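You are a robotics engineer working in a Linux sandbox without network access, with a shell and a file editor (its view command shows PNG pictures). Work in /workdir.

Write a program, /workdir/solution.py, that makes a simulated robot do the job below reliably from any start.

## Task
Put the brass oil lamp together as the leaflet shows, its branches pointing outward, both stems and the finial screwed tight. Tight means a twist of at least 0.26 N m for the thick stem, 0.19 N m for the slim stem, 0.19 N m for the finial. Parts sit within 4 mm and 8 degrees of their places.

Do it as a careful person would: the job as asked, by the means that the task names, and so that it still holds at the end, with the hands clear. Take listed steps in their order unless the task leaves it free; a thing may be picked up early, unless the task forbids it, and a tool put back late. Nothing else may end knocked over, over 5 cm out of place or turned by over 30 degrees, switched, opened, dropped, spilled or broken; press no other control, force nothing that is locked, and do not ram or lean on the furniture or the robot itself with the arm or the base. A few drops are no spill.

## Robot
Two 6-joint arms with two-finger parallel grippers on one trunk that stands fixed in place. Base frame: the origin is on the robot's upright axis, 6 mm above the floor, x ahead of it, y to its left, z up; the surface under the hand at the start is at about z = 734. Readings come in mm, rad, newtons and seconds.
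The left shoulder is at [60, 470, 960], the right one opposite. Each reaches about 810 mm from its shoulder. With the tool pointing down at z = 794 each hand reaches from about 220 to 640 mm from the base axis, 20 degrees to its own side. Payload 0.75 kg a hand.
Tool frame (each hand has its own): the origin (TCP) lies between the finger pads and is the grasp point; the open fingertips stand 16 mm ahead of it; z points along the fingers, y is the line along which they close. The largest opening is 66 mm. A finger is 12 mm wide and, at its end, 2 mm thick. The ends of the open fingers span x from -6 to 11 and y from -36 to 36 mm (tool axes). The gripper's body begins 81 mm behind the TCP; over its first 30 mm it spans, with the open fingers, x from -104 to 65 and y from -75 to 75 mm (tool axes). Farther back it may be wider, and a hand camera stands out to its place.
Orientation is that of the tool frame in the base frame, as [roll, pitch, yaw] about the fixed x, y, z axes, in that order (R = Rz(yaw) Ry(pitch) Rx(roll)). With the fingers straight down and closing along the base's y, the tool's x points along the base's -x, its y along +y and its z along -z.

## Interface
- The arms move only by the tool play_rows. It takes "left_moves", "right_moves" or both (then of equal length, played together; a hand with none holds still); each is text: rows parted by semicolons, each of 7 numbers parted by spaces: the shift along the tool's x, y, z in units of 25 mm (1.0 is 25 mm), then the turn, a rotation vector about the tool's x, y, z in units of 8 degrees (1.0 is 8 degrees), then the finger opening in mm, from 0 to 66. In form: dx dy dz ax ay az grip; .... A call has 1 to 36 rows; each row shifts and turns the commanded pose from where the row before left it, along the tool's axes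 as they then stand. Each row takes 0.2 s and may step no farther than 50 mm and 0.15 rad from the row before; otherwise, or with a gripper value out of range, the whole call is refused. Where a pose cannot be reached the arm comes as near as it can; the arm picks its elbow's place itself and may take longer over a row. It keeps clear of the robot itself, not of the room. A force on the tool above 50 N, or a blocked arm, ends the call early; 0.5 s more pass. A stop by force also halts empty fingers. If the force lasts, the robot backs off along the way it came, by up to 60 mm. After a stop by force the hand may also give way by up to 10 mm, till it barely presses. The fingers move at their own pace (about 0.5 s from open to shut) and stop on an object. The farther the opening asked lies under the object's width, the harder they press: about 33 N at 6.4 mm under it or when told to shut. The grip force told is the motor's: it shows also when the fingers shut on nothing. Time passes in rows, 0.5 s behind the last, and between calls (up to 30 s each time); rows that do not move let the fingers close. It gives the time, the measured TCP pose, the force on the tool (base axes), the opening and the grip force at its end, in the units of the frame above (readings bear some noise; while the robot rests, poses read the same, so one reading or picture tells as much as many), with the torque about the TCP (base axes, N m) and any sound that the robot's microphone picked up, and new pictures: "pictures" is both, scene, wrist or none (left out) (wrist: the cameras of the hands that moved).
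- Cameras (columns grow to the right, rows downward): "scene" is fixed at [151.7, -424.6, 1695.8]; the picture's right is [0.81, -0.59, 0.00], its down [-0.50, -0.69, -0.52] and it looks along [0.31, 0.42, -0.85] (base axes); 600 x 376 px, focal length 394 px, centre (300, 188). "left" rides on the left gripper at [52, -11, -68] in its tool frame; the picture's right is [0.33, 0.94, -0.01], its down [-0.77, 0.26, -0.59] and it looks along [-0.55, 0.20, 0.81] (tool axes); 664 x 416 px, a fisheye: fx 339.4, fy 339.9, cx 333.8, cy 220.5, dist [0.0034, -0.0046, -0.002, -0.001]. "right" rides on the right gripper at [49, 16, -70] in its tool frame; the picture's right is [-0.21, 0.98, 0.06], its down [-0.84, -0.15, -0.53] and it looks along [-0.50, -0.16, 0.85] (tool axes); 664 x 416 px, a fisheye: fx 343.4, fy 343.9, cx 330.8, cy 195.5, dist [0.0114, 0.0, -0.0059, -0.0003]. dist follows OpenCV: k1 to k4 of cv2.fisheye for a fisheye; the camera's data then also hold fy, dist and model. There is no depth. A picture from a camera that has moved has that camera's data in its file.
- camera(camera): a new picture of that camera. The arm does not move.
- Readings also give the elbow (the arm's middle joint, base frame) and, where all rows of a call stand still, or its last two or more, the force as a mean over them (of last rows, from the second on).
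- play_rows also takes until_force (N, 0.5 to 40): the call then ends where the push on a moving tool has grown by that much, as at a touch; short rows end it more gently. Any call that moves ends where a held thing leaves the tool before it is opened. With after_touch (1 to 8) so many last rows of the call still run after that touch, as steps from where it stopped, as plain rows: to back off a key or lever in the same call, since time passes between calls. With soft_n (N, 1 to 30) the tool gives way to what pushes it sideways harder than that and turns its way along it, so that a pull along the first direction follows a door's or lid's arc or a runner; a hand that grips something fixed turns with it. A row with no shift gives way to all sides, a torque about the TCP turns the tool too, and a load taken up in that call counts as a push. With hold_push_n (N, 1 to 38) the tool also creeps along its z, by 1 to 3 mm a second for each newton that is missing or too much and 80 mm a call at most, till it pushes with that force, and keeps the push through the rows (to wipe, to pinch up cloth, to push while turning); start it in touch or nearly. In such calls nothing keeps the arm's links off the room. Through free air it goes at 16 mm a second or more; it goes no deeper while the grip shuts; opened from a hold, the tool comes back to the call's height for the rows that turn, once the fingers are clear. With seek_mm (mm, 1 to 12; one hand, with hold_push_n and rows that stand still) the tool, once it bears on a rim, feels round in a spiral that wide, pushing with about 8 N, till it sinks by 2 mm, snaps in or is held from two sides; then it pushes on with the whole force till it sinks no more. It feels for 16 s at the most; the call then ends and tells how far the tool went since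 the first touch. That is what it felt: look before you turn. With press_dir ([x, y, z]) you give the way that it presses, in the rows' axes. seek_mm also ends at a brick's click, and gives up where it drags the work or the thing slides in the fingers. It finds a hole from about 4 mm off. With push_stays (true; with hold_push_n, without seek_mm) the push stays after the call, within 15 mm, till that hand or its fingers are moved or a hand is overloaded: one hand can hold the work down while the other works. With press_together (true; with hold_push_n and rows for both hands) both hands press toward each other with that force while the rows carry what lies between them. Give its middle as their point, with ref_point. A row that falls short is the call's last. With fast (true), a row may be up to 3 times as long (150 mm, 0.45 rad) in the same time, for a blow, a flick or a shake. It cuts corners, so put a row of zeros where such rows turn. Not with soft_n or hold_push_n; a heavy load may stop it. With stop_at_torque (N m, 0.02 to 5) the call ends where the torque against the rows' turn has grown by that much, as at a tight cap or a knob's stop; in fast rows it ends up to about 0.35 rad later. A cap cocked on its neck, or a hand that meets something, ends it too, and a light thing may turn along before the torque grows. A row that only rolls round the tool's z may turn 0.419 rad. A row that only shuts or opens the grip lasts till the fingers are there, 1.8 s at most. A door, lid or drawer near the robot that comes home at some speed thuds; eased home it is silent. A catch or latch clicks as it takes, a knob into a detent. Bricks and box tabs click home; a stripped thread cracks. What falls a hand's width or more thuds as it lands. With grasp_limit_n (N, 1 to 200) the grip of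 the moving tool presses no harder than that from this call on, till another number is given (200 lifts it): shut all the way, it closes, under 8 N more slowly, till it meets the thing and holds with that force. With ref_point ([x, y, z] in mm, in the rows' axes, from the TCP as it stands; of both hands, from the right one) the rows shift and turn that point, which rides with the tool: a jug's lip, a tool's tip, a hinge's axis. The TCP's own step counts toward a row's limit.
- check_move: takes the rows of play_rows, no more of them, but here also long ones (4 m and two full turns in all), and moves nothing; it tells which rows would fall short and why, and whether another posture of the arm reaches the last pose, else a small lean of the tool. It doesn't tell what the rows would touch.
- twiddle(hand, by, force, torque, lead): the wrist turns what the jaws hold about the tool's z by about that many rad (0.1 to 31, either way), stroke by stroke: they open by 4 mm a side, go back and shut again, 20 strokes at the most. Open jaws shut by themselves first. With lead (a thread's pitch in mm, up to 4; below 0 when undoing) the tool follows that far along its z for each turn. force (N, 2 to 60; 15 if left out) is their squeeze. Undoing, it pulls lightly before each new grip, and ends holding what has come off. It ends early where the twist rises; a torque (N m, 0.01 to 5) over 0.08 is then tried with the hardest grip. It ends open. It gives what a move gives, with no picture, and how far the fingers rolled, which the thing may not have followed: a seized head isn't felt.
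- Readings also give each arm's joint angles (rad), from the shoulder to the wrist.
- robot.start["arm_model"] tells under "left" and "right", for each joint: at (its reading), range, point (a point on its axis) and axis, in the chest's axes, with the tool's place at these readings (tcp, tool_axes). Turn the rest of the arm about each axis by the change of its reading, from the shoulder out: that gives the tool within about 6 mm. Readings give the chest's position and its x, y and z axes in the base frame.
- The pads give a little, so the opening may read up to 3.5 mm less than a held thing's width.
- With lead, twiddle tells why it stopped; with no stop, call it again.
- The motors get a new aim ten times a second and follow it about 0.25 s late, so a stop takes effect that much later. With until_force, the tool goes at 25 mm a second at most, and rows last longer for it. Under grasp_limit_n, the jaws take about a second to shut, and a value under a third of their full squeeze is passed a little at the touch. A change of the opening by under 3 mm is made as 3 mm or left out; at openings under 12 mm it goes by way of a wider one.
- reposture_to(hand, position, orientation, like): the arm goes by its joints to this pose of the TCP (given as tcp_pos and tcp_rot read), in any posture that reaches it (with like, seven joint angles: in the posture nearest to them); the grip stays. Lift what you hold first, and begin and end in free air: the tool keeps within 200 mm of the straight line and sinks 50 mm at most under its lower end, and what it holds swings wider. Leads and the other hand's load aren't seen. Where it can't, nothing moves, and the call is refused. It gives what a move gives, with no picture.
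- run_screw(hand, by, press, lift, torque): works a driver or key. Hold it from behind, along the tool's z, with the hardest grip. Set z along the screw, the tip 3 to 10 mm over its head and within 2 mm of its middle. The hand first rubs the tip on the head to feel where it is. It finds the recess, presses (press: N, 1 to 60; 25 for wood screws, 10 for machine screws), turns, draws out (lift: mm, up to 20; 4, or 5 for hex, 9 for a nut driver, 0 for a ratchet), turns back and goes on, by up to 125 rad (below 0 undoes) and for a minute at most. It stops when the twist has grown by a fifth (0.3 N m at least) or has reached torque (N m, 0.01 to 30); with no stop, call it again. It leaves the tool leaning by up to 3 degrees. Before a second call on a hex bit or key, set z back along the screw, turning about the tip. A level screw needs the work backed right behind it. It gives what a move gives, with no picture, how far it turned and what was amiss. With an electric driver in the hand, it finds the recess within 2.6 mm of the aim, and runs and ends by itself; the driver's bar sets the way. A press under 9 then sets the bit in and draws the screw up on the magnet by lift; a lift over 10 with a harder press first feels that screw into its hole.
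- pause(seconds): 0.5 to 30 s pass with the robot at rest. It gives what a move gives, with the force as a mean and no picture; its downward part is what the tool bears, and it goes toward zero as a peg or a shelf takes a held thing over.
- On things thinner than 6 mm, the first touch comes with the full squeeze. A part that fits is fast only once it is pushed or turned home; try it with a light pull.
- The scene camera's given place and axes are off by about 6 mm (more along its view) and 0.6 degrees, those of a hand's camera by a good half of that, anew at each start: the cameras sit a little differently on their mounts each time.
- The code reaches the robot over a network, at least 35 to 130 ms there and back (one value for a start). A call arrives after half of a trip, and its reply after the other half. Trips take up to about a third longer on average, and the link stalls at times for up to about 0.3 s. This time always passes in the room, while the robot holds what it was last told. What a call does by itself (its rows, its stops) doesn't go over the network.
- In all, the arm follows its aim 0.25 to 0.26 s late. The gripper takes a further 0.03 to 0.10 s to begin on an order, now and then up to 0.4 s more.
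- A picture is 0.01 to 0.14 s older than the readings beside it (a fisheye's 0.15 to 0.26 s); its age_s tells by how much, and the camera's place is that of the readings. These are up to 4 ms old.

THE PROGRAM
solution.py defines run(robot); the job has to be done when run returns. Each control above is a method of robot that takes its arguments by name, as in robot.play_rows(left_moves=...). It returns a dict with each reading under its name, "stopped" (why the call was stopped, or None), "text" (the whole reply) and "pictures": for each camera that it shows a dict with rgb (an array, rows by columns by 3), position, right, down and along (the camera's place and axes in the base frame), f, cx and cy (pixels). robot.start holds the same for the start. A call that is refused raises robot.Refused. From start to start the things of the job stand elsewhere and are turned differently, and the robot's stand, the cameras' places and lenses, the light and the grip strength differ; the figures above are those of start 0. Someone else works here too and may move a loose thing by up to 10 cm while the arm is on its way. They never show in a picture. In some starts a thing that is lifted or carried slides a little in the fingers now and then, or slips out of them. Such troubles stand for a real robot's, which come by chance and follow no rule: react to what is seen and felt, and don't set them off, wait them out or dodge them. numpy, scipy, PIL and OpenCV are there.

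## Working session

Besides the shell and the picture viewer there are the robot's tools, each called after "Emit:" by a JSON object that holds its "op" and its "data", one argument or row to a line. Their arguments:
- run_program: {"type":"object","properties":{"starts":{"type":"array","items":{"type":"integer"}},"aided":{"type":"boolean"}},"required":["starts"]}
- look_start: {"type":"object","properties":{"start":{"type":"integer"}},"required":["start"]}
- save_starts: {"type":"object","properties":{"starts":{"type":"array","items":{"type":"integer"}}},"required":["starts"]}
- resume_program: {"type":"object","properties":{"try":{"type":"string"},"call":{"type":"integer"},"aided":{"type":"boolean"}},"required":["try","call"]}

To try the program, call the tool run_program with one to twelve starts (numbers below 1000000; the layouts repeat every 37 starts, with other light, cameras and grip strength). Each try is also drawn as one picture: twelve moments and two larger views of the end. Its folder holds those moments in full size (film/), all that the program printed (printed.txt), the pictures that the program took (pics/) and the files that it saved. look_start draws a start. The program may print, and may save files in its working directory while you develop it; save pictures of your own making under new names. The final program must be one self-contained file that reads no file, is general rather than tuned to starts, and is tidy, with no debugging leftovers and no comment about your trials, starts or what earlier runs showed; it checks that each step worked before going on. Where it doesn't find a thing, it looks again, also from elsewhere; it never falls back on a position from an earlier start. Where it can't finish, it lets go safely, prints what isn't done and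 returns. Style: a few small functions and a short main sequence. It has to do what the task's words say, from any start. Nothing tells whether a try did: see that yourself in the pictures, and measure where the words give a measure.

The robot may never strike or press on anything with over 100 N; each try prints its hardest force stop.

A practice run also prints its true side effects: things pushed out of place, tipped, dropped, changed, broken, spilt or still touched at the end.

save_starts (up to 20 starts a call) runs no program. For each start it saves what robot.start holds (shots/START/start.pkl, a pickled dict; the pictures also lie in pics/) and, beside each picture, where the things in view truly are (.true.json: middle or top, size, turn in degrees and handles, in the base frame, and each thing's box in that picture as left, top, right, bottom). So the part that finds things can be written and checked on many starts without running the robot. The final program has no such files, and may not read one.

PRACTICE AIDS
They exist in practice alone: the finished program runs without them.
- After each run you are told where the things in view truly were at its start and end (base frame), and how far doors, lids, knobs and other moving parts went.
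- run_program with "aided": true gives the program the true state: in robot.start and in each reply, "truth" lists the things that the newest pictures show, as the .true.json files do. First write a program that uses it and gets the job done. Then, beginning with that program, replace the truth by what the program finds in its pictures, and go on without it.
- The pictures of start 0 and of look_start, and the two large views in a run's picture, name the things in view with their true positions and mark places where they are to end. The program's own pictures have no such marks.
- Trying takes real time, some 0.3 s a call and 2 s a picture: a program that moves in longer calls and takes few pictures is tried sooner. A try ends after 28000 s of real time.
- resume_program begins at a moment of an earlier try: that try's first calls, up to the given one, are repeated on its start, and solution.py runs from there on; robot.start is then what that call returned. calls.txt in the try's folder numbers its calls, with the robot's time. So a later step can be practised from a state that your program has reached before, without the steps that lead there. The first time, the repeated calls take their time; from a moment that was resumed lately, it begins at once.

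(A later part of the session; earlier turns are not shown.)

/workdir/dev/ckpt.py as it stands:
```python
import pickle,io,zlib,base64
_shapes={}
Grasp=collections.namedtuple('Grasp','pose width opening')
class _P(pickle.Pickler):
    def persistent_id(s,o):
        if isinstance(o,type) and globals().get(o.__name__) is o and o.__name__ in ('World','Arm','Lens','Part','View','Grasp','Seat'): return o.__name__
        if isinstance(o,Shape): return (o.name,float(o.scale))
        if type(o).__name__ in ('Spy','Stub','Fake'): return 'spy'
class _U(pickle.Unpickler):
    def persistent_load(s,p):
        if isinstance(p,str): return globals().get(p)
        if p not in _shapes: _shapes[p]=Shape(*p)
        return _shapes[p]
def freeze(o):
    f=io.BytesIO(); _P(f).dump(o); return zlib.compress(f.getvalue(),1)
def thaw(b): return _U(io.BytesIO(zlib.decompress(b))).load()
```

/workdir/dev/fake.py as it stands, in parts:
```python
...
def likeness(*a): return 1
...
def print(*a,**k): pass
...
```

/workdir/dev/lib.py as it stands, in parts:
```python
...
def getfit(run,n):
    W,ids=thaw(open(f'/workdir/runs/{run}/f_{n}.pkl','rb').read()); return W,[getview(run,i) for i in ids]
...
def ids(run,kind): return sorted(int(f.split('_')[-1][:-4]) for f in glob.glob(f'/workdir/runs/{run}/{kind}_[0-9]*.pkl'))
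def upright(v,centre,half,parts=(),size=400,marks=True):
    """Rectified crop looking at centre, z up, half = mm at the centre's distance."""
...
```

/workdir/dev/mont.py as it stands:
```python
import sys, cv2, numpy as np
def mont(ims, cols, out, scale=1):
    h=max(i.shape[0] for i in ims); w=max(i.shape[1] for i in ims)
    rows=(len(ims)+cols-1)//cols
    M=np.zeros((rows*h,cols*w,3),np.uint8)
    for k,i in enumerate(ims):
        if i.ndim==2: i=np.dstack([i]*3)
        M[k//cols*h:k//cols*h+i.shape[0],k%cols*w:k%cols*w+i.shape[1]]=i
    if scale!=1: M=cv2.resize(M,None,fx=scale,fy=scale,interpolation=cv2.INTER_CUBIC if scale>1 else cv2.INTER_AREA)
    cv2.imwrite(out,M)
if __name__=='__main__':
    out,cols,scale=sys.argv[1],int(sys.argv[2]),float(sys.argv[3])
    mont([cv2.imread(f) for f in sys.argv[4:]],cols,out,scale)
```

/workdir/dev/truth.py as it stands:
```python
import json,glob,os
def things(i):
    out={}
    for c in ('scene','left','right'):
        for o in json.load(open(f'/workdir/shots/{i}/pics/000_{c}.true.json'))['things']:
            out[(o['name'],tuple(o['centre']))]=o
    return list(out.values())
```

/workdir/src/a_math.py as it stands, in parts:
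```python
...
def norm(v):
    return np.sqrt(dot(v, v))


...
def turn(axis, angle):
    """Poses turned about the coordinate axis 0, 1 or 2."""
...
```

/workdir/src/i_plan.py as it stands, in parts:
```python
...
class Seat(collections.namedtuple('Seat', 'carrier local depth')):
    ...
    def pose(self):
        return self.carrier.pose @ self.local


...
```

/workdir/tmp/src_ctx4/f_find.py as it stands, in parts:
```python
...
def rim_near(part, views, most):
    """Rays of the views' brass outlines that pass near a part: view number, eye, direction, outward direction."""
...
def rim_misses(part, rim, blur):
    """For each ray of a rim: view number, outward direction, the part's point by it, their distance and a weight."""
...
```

```bash
cd /workdir && ls runs/028_start0/ | grep -v pkl; ls runs/028_start0/film; cat src/d_view.py src/e_calibrate.py
```

```text
calls.txt
film
film.png
pics
printed.txt
solution.py
00_1384s.png
01_1457s.png
02_1457s.png
03_1534s.png
04_1617s.png
05_1702s.png
06_1702s.png
07_1794s.png
08_1892s.png
09_1992s.png
10_1992s.png
11_2002s.png
# ---------------------------------------------------------------- pictures

ROUGH_HEIGHT = 740
GAMMA = 2.2


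def camera_pose(picture):
    return frame(picture['position'], picture['along'], picture['down'])


class Lens:
    """A hand camera's fisheye, and the colours that it gives to the table and the boards."""

    def __init__(self, picture):
        self.focal = np.array([picture['f'], picture['fy']])
        self.centre = np.array([picture['cx'], picture['cy']]) - 0.5
        self.distortion = np.r_[picture['dist'][::-1], 1]
        self.size = np.array(picture['rgb'].shape[1::-1])
        self.table_red = self.wood_red = self.dull = self.white = None

    def project(self, points):
        off = np.hypot(points[..., 0], points[..., 1]) + 1e-9
        angle = np.minimum(np.arctan2(off, points[..., 2]), 1.5)
        bent = angle * np.polyval(self.distortion, angle ** 2)
        return points[..., :2] * (bent / off)[..., None] * self.focal + self.centre

    def rays(self, pixels):
        flat = (pixels - self.centre) / self.focal
        angle = bent = norm(flat)[..., None]
        for _ in range(4):
            angle = bent / np.polyval(self.distortion, angle ** 2)
        return np.concatenate([unit(flat) * np.sin(angle), np.cos(angle)], -1)

    def opening(self, mount, width):
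        """The mask of what the camera sees past its own fingers."""
        mask = np.zeros(self.size[::-1], np.uint8)
        cv2.circle(mask, tuple(self.centre.astype(int).tolist()), int(self.focal[0] * 1.0), 1, -1)
        for ends in finger_pieces(width):
            rings = self.project(apply(inv(mount), np.linspace(*ends, 7))).astype(np.int32)
            for k in range(6):
                cv2.fillConvexPoly(mask, cv2.convexHull(rings[k:k + 2].reshape(-1, 2)), 0)
        return cv2.erode(mask, np.ones((11, 11), np.uint8), borderValue=0)

    def learn_colours(self, views):
        seen = []
        for view in views:
            pixels = view.project(grid(np.arange(340, 680, 6), np.arange(-540, 540, 6), [ROUGH_HEIGHT]))
            seen.append(at(view.hues(), pixels)[at(view.open, pixels) > 0])
        seen = np.vstack(seen)
        seen = seen[seen[:, 1] < 0.5]
        wooden = seen[:, 0] > np.percentile(seen[:, 0], [10, 90]).mean()
        table, wood = np.median(seen[~wooden], 0), np.median(seen[wooden], 0)
        self.table_red, self.wood_red = np.interp([0.28, 0.55], [0, 1], [table[0], wood[0]])
        self.dull = max(table[1], wood[1])
        self.white = np.percentile([view.rgb[..., 1].max() for view in views], 60)


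def at(image, pixels):
    return sample(image, pixels[..., 0], pixels[..., 1])


class View:
    """A hand camera's picture with the arm's state when it was taken."""

    def __init__(self, arm, picture):
        self.arm, self.lens, self.q, self.width = arm, arm.lens, arm.q, arm.width
        self.told_mount = inv(arm.told) @ camera_pose(picture)
        self.rgb = (cv2.GaussianBlur(picture['rgb'] ** np.float32(GAMMA), (0, 0), 0.7) ** (1 / GAMMA)).round().astype(np.uint8)
        self.place()

    def place(self):
        mount = self.told_mount @ from_twist(self.arm.errors[6:12])
        self.tool = self.arm.forward(self.q)
        self.pose = self.tool @ mount
        self.eye = self.pose[:3, 3]
        self.open = self.lens.opening(mount, self.width)

    def project(self, points):
        return self.lens.project(apply(inv(self.pose), points))

    def share(self, part):
        """How much of a part is in sight."""
        return at(self.open, self.project(apply(part.pose, part.shape.skin[:40]))).mean()

    def cover(self, mask, corners):
        if (apply(inv(self.pose), corners)[:, 2] > 10).all():
            cv2.fillConvexPoly(mask, cv2.convexHull(self.project(corners).round().astype(np.int32)), 0)

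    def hues(self):
        r, g, b = cv2.split(self.rgb.astype(np.float32))
        return np.dstack([(r - g) / (r + g + 8), (g - b) / (g + 4)])

    def classify(self, unscreened=1):
        """Marks pixels as brass (1), something else (-1) or hidden (0), and traces the brass and the table."""
        r, g, b = cv2.split(self.rgb.astype(np.float32))
        red, yellow = cv2.split(self.hues())
        limit = np.minimum(8 + (self.lens.dull + 0.1) * g, np.where(red > 0.02, 48, 255))
        glare = (g > 0.91 * max(self.lens.white, g.max())) & (red > self.lens.table_red / 2)
        brass = cv2.medianBlur(((g - b > limit) | glare).astype(np.uint8), 3)
        plain = (g > 40) | (g > 18) & (yellow < self.lens.dull + 0.12)
        table = cv2.medianBlur(((red < self.lens.table_red) & plain).astype(np.uint8), 5) * (1 - brass)
        self.marks = (self.open * np.where(brass, 1, -1.0 * plain * unscreened)).astype(np.float32)
        self.table, self.wood = self.open * table, self.open * (red > self.lens.wood_red) * (1 - brass)
        self.brass = brass
        self.brass_rim = self.outline(brass, np.where(glare, 100, g - b - self.lens.dull * g), self.marks < 0)
        self.table_rim = self.outline(table, g ** GAMMA - 0.55 * r ** GAMMA, self.wood)

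    def outline(self, mask, feature, outside):
        """Rays (camera frame) to where a feature drops at a mask's rim, and the outward directions there."""
        rims = [c[:, 0] for c in cv2.findContours(mask, cv2.RETR_LIST, cv2.CHAIN_APPROX_NONE)[0] if len(c) > 24]
        pixels = np.vstack(rims + [np.zeros((0, 2))])
        down, right = np.gradient(cv2.GaussianBlur(mask.astype(np.float32), (0, 0), 2))
        normals = -unit(np.stack([at(right, pixels), at(down, pixels)], 1))
        steps = np.arange(-3, 3.6, 0.5)
        profile = at(feature.astype(np.float32), pixels[:, None] + steps[:, None] * normals[:, None])
        drop = profile[:, :-2] - profile[:, 2:]
        drop = np.maximum(drop - 0.5 * drop.max(1, keepdims=True), 0)
        pixels = pixels + (drop @ steps[1:-1] / (drop.sum(1) + 1e-9))[:, None] * normals
        sure = (at(self.open, pixels - 2 * normals) > 0) & (at(outside.astype(np.uint8), pixels + 3 * normals) > 0)
        rays = self.lens.rays(pixels[sure])
        return rays, unit(self.lens.rays((pixels + normals)[sure]) - rays)
# ---------------------------------------------------------------- calibration on the boards' edges

BOARD = np.array([149.7, 134.7, 12])
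BOARD_CORNERS = BOARD * [(1, 1, 0), (-1, 1, 0), (-1, -1, 0), (1, -1, 0)]
ERROR_SPREAD = np.repeat([0.04, 3, 6, 0.006, 4, 0.003], [6, 2, 1, 3, 3, 3])
VIEW_SPREAD = np.repeat([0.45, 0.0007], 3)
MAP_X, MAP_Y = np.arange(150, 900, 5), np.arange(-850, 850, 5)


def from_above(views, layer, height):
    """For each cell of the map, how many views show it in a layer of theirs."""
    cells = grid(MAP_X, MAP_Y, [height])
    counts = sum(at(getattr(view, layer), view.project(cells)) > 0 for view in views)
    return counts.reshape(len(MAP_X), -1).astype(np.float32)


def spot_board(views, side):
    wood, table = (from_above(views, layer, ROUGH_HEIGHT + 8) for layer in ('wood', 'table'))
    votes = (wood - table) / (from_above(views, 'open', ROUGH_HEIGHT + 8) + 2)
    cells, found = grid(*[np.arange(-240, 241, 5)] * 2, [0]), []
    for yaw in np.arange(-0.6, 0.61, 0.06):
        beyond = (np.abs(apply(turn(2, -yaw), cells)) - BOARD)[:, :2].max(1).reshape(97, 97)
        score = cv2.filter2D(votes, -1, (beyond < 0) * 1.5 - (beyond < 40) * 0.5, borderType=cv2.BORDER_CONSTANT)
        i, j = np.unravel_index((score * (MAP_Y * side > 100)).argmax(), score.shape)
        found.append((score[i, j], MAP_X[i], MAP_Y[j], yaw))
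    return max(found)[1:]


def board_poses(bench):
    return np.array([shift([x, y, bench[0]]) @ turn(2, yaw) for x, y, yaw in bench[2:8].reshape(2, 3)])


def board_rims(bench, camera):
    """Directions (camera frame) to both ends of each line on which a board stands out against the table."""
    corners = apply(board_poses(bench), bench[1] * BOARD_CORNERS)
    a, b = corners.reshape(8, 3), np.roll(corners, -1, 1).reshape(8, 3)
    lift = np.outer(np.cross(b - a, camera[:3, 3] - a)[:, 2] > 0, bench[1] * BOARD[2] * Z)
    return unit(apply(inv(camera), a + lift)), unit(apply(inv(camera), b + lift))


def loosen(slopes, misses, weights):
    """One view's normal equations, allowing for its camera (the first six unknowns) being a little off."""
    weighted = slopes.T * weights
    matrix, vector = weighted @ slopes, weighted @ misses
    gain = matrix[:, :6] @ inv(matrix[:6, :6] + np.diag(VIEW_SPREAD ** -2.0))
    return matrix - gain @ matrix[:6], vector - gain @ vector[:6]


def rim_equations(view, camera, bench, blur):
    rays, inward = view.table_rim
    planes = lambda d: unit(np.cross(*board_rims(bench + d[6:], camera @ from_twist(d[:6]))))
    (a, b), normals = board_rims(bench, camera), planes(np.zeros(15))
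    fits = (rays @ np.cross(normals, a).T > 0) & (rays @ np.cross(b, normals).T > 0) & (inward @ normals.T < -0.85)
    misses = np.where(fits, rays @ normals.T + bench[8], 9)
    line = np.abs(misses).argmin(1)
    misses = misses[np.arange(len(line)), line]
    changes = np.array([planes(d) - normals for d in np.eye(14, 15) * 1e-5]) / 1e-5
    weights = np.maximum(1 - (misses / (3 * blur)) ** 2, 0) ** 2
    slopes = np.c_[np.einsum('ni,pni->np', rays, changes[:, line]), np.ones(len(rays))]
    return *loosen(slopes, misses, weights / blur ** 2), weights.sum()


def calibrate(arms, views):
    """Fits both arms' errors together with the bench: table height, scale, each board's x, y and yaw, edge glow."""
    own = [[view for view in views if view.arm is arm] for arm in arms]
    first = np.r_[np.zeros(36), ROUGH_HEIGHT, 1, spot_board(own[0], 1), spot_board(own[1], -1), 0]
    prior = np.r_[ERROR_SPREAD, ERROR_SPREAD, 20, 0.05, [50, 50, 0.2] * 2, 0.002] ** -2.0
    values = first.copy()
    for blur in np.r_[np.geomspace(0.08, 0.003, 14), [0.003] * 2]:
        matrix, vector, matched = np.diag(prior), prior * (values - first), 0
        for k, arm in enumerate(arms):
            cameras = []
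            for change in np.vstack([np.eye(18) * 1e-5, np.zeros(18)]):
                arm.set_errors(values[18 * k:18 * k + 18] + change)
                mounts = np.array([view.told_mount for view in own[k]]) @ from_twist(arm.errors[6:12])
                cameras.append(arm.forward(np.array([view.q for view in own[k]])) @ mounts)
            for view, moved in zip(own[k], np.swapaxes(cameras, 0, 1)):
                chain = np.zeros((15, 45))
                chain[:6, 18 * k:18 * k + 18], chain[6:, 36:] = to_twist(inv(moved[-1]) @ moved[:-1]).T / 1e-5, np.eye(9)
                part, pull, count = rim_equations(view, moved[-1], values[36:], blur)
                matrix, vector, matched = matrix + chain.T @ part @ chain, vector + chain.T @ pull, matched + count
        values = values - np.linalg.solve(matrix, vector)
    for arm, errors in zip(arms, values[:36].reshape(2, 18)):
        arm.set_errors(errors)
    return values[36:], matched / (1 + sum(len(view.table_rim[0]) for view in views))
```

View /workdir/runs/028_start0/film.png

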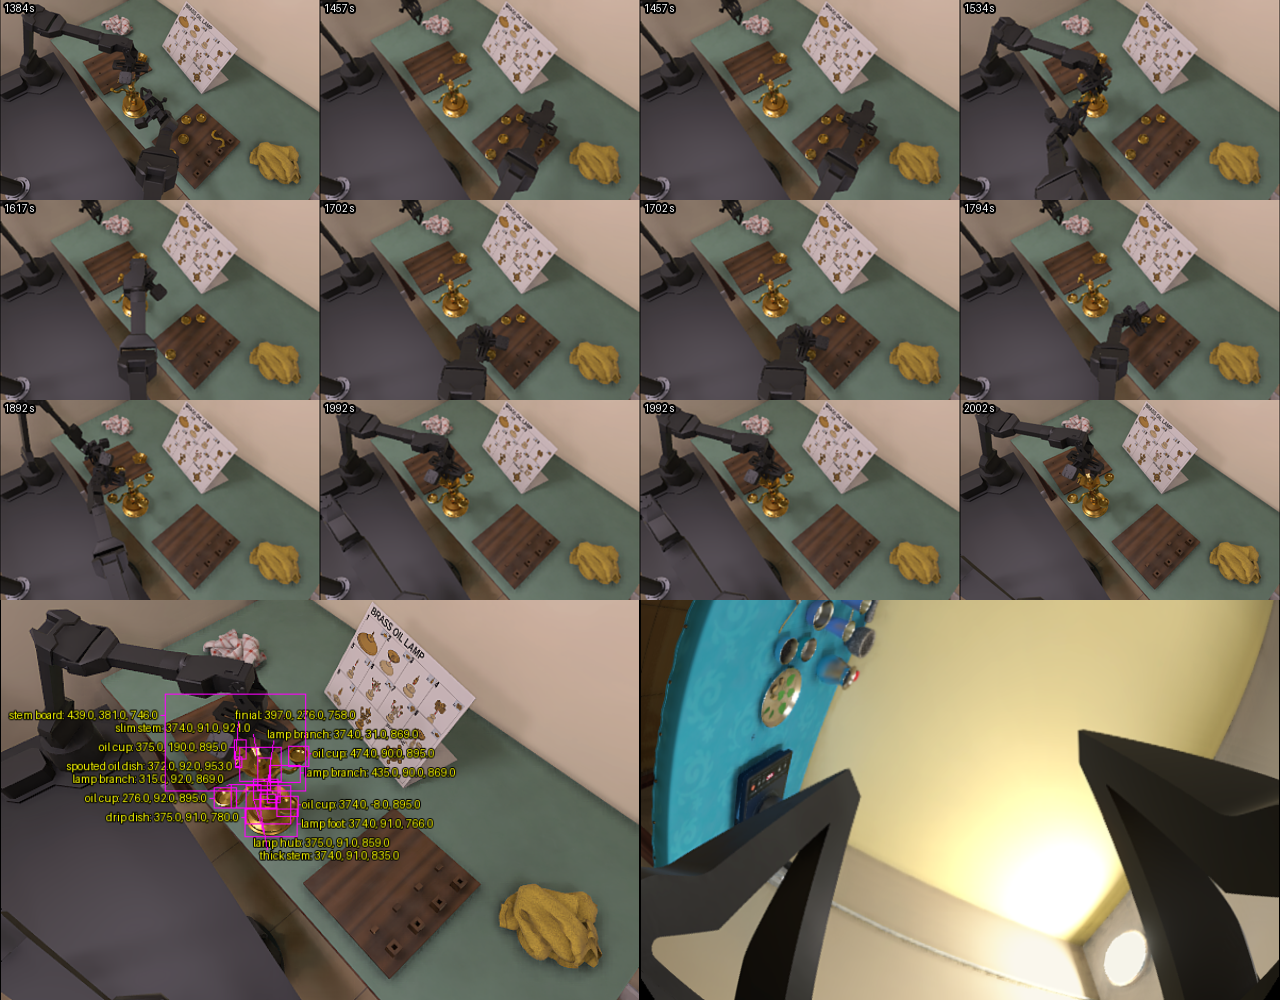

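```bash
cd /workdir && grep -h "accept\|turned" runs/02[4-8]_start0/printed.txt | cut -c1-160; cd dev; cat > ../tmp/t1.py <<'E'
from lib import *
for run in ('024_start0','025_start0','026_start0','028_start0'): print(run, ids(run,'f'), ids(run,'c'))
E
cp ../tmp/t1.py t1.py; python3 t1.py; rm t1.py
```

```text
176   accept drip dish [ 0.35 -0.73 -0.46  0.   -0.01  0.  ] 0.85 lamp [378.63  85.16 735.12]
358   accept thick stem [ 0.39 -0.54 -1.46  0.   -0.01  0.  ] 0.6 lamp [378.67  86.06 734.83]
419   accept hub [-0.44  1.28 -1.98  0.01  0.    0.  ] 0.61 lamp [379.18  85.96 734.19]
596   accept slim stem [-0.52 -0.27 -2.15 -0.01 -0.01  0.  ] 0.96 lamp [377.75  88.15 732.74]
651   accept branch [ 1.44 -0.03  0.56  0.    0.01 -0.04] 0.55 lamp [378.61  85.02 733.08]
762   accept branch [ 0.91 -1.48  0.41 -0.02  0.03  0.02] 0.67 lamp [379.89  87.62 733.79]
842   accept branch [ 0.43 -0.34  0.55  0.01  0.04  0.02] 0.93 lamp [378.89  87.94 733.75]
863   turned 0.88 0.7118012068051289
863   turned 0.88 0.7102761538838491
948   accept branch [ 2.19 -1.98  0.94  0.03  0.04 -0.03] 0.94 lamp [381.19  90.85 733.94]
1002   accept cup [ 0.59 -0.69 -0.7   0.01  0.   -0.  ] 0.88 lamp [381.14  88.36 733.93]
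1055   accept cup [ 0.09  0.17 -0.43 -0.01  0.02 -0.  ] 0.76 lamp [381.88  89.48 733.4 ]
1109   accept cup [ 0.62 -0.65 -0.   -0.02 -0.01 -0.  ] 0.74 lamp [382.18  88.35 733.58]
1158   accept cup [ 1.9  -1.33 -0.13  0.02  0.01  0.  ] 0.8 lamp [382.76  88.4  734.33]
   at 1212 ['mount', 'accept', 'watch', 'look_around', 'look', 'go', 'follow', 'play']
024_start0 [148, 167, 176, 239, 252, 358, 390, 409, 419, 479, 492, 596] [88, 111, 117, 176, 208, 358, 419, 450, 596]
025_start0 [626, 643, 651, 708, 724, 736, 753, 762, 817, 834, 845, 862] [596, 651, 762]
026_start0 [816, 833, 842] [762, 842, 875, 905, 925]
028_start0 [917, 929, 937, 948, 979, 992, 1002, 1032, 1046, 1055, 1086, 1100, 1109, 1139, 1149, 1158, 1190, 1207] [842, 948, 1002, 1055, 1109, 1158, 1212]
```

```bash
cd /workdir/dev; cat > t1.py <<'E'
from lib import *
def rimscore(part,views,others,blur=.8):
    rim=rim_near(part,views,300); m=rim_misses(part,rim,blur)[:,8]*(3*blur)**2
    for o in others: m=np.maximum(m,rim_misses(o,rim,blur)[:,8]*(3*blur)**2)
    return m.sum()
ims=[]
for run,n in (('024_start0',419),('024_start0',479),('024_start0',596),('025_start0',626),('025_start0',651)):
    W,V=getfit(run,n); hub=[p for p in W.parts if p.name=='hub'][0]; P=hub.pose.copy(); L=[];R=[]
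    others=[p for p in W.parts if p is not hub and norm(p.middle-hub.middle)<90]
    for a in np.radians(np.arange(-45,45,5)):
        hub.pose=P@turn(2,a); L.append(likeness(hub,V,W.parts)); R.append(rimscore(hub,V,others))
    hub.pose=P
    print(run,n,len(V),np.degrees(np.arctan2(P[1,0],P[0,0]))%90,[o['yaw']%90 for v in V for o in v.truth or [] if 'hub' in o['name']]); print(np.array(L)); print((np.array(R)-min(R)).round())
    ims+=[upright(v,hub.middle,60,[hub],300) for v in V[:2]]
cv2.imwrite('../tmp/sf.png',np.vstack([np.hstack(ims[0::2]),np.hstack(ims[1::2])]))
E
python3 t1.py
```

```text
024_start0 419 2 49.07501194095148 [50.0, 50.0]
[ 0.04  0.08  0.12  0.12  0.28  0.27  0.28  0.44  0.49  0.61  0.45  0.28  0.14  0.04 -0.02 -0.01 -0.03 -0.13]
[ 11.  33.  49.  69.  66.  67.  83. 110. 167. 233. 164. 112.  80.  66.  60.  36.   0.   1.]
024_start0 479 3 49.46721935517051 [50.0, 50.0, 50.0]
[ 0.06 -0.05 -0.05 -0.    0.13  0.22  0.33  0.48  0.64  0.68  0.62  0.48  0.42  0.35  0.31  0.2   0.07  0.09]
[  0.   9.  21.  32.  30.  40.  56.  85. 127. 161. 117.  64.  47.  34.  20.  10.   2.   1.]
024_start0 596 2 46.04257604798971 [46.0, 46.0]
[0.21 0.09 0.11 0.15 0.28 0.44 0.33 0.7  0.78 0.9  0.86 0.78 0.65 0.51 0.46 0.45 0.35 0.24]
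[  0.   3.   8.   6.  11.  19.  33.  64. 114. 146. 111.  68.  41.  36.  33.  28.  12.   1.]
025_start0 626 3 45.9790936461649 [46.0, 46.0, 46.0]
[0.15 0.15 0.19 0.11 0.17 0.11 0.23 0.38 0.62 0.69 0.72 0.53 0.28 0.29 0.24 0.28 0.3  0.25]
[ 9.  4.  2.  1.  7. 16. 28. 38. 59. 95. 73. 40. 36. 30. 14.  2.  0. 10.]
025_start0 651 2 47.34657933859836 [46.0, 46.0]
[0.04 0.45 0.28 0.12 0.19 0.34 0.4  0.56 0.71 0.85 0.76 0.6  0.51 0.57 0.25 0.44 0.36 0.29]
[  0.   3.  11.  30.  34.  39.  57.  80. 109. 131.  99.  59.  37.  17.  14.   7.   2.   2.]
```

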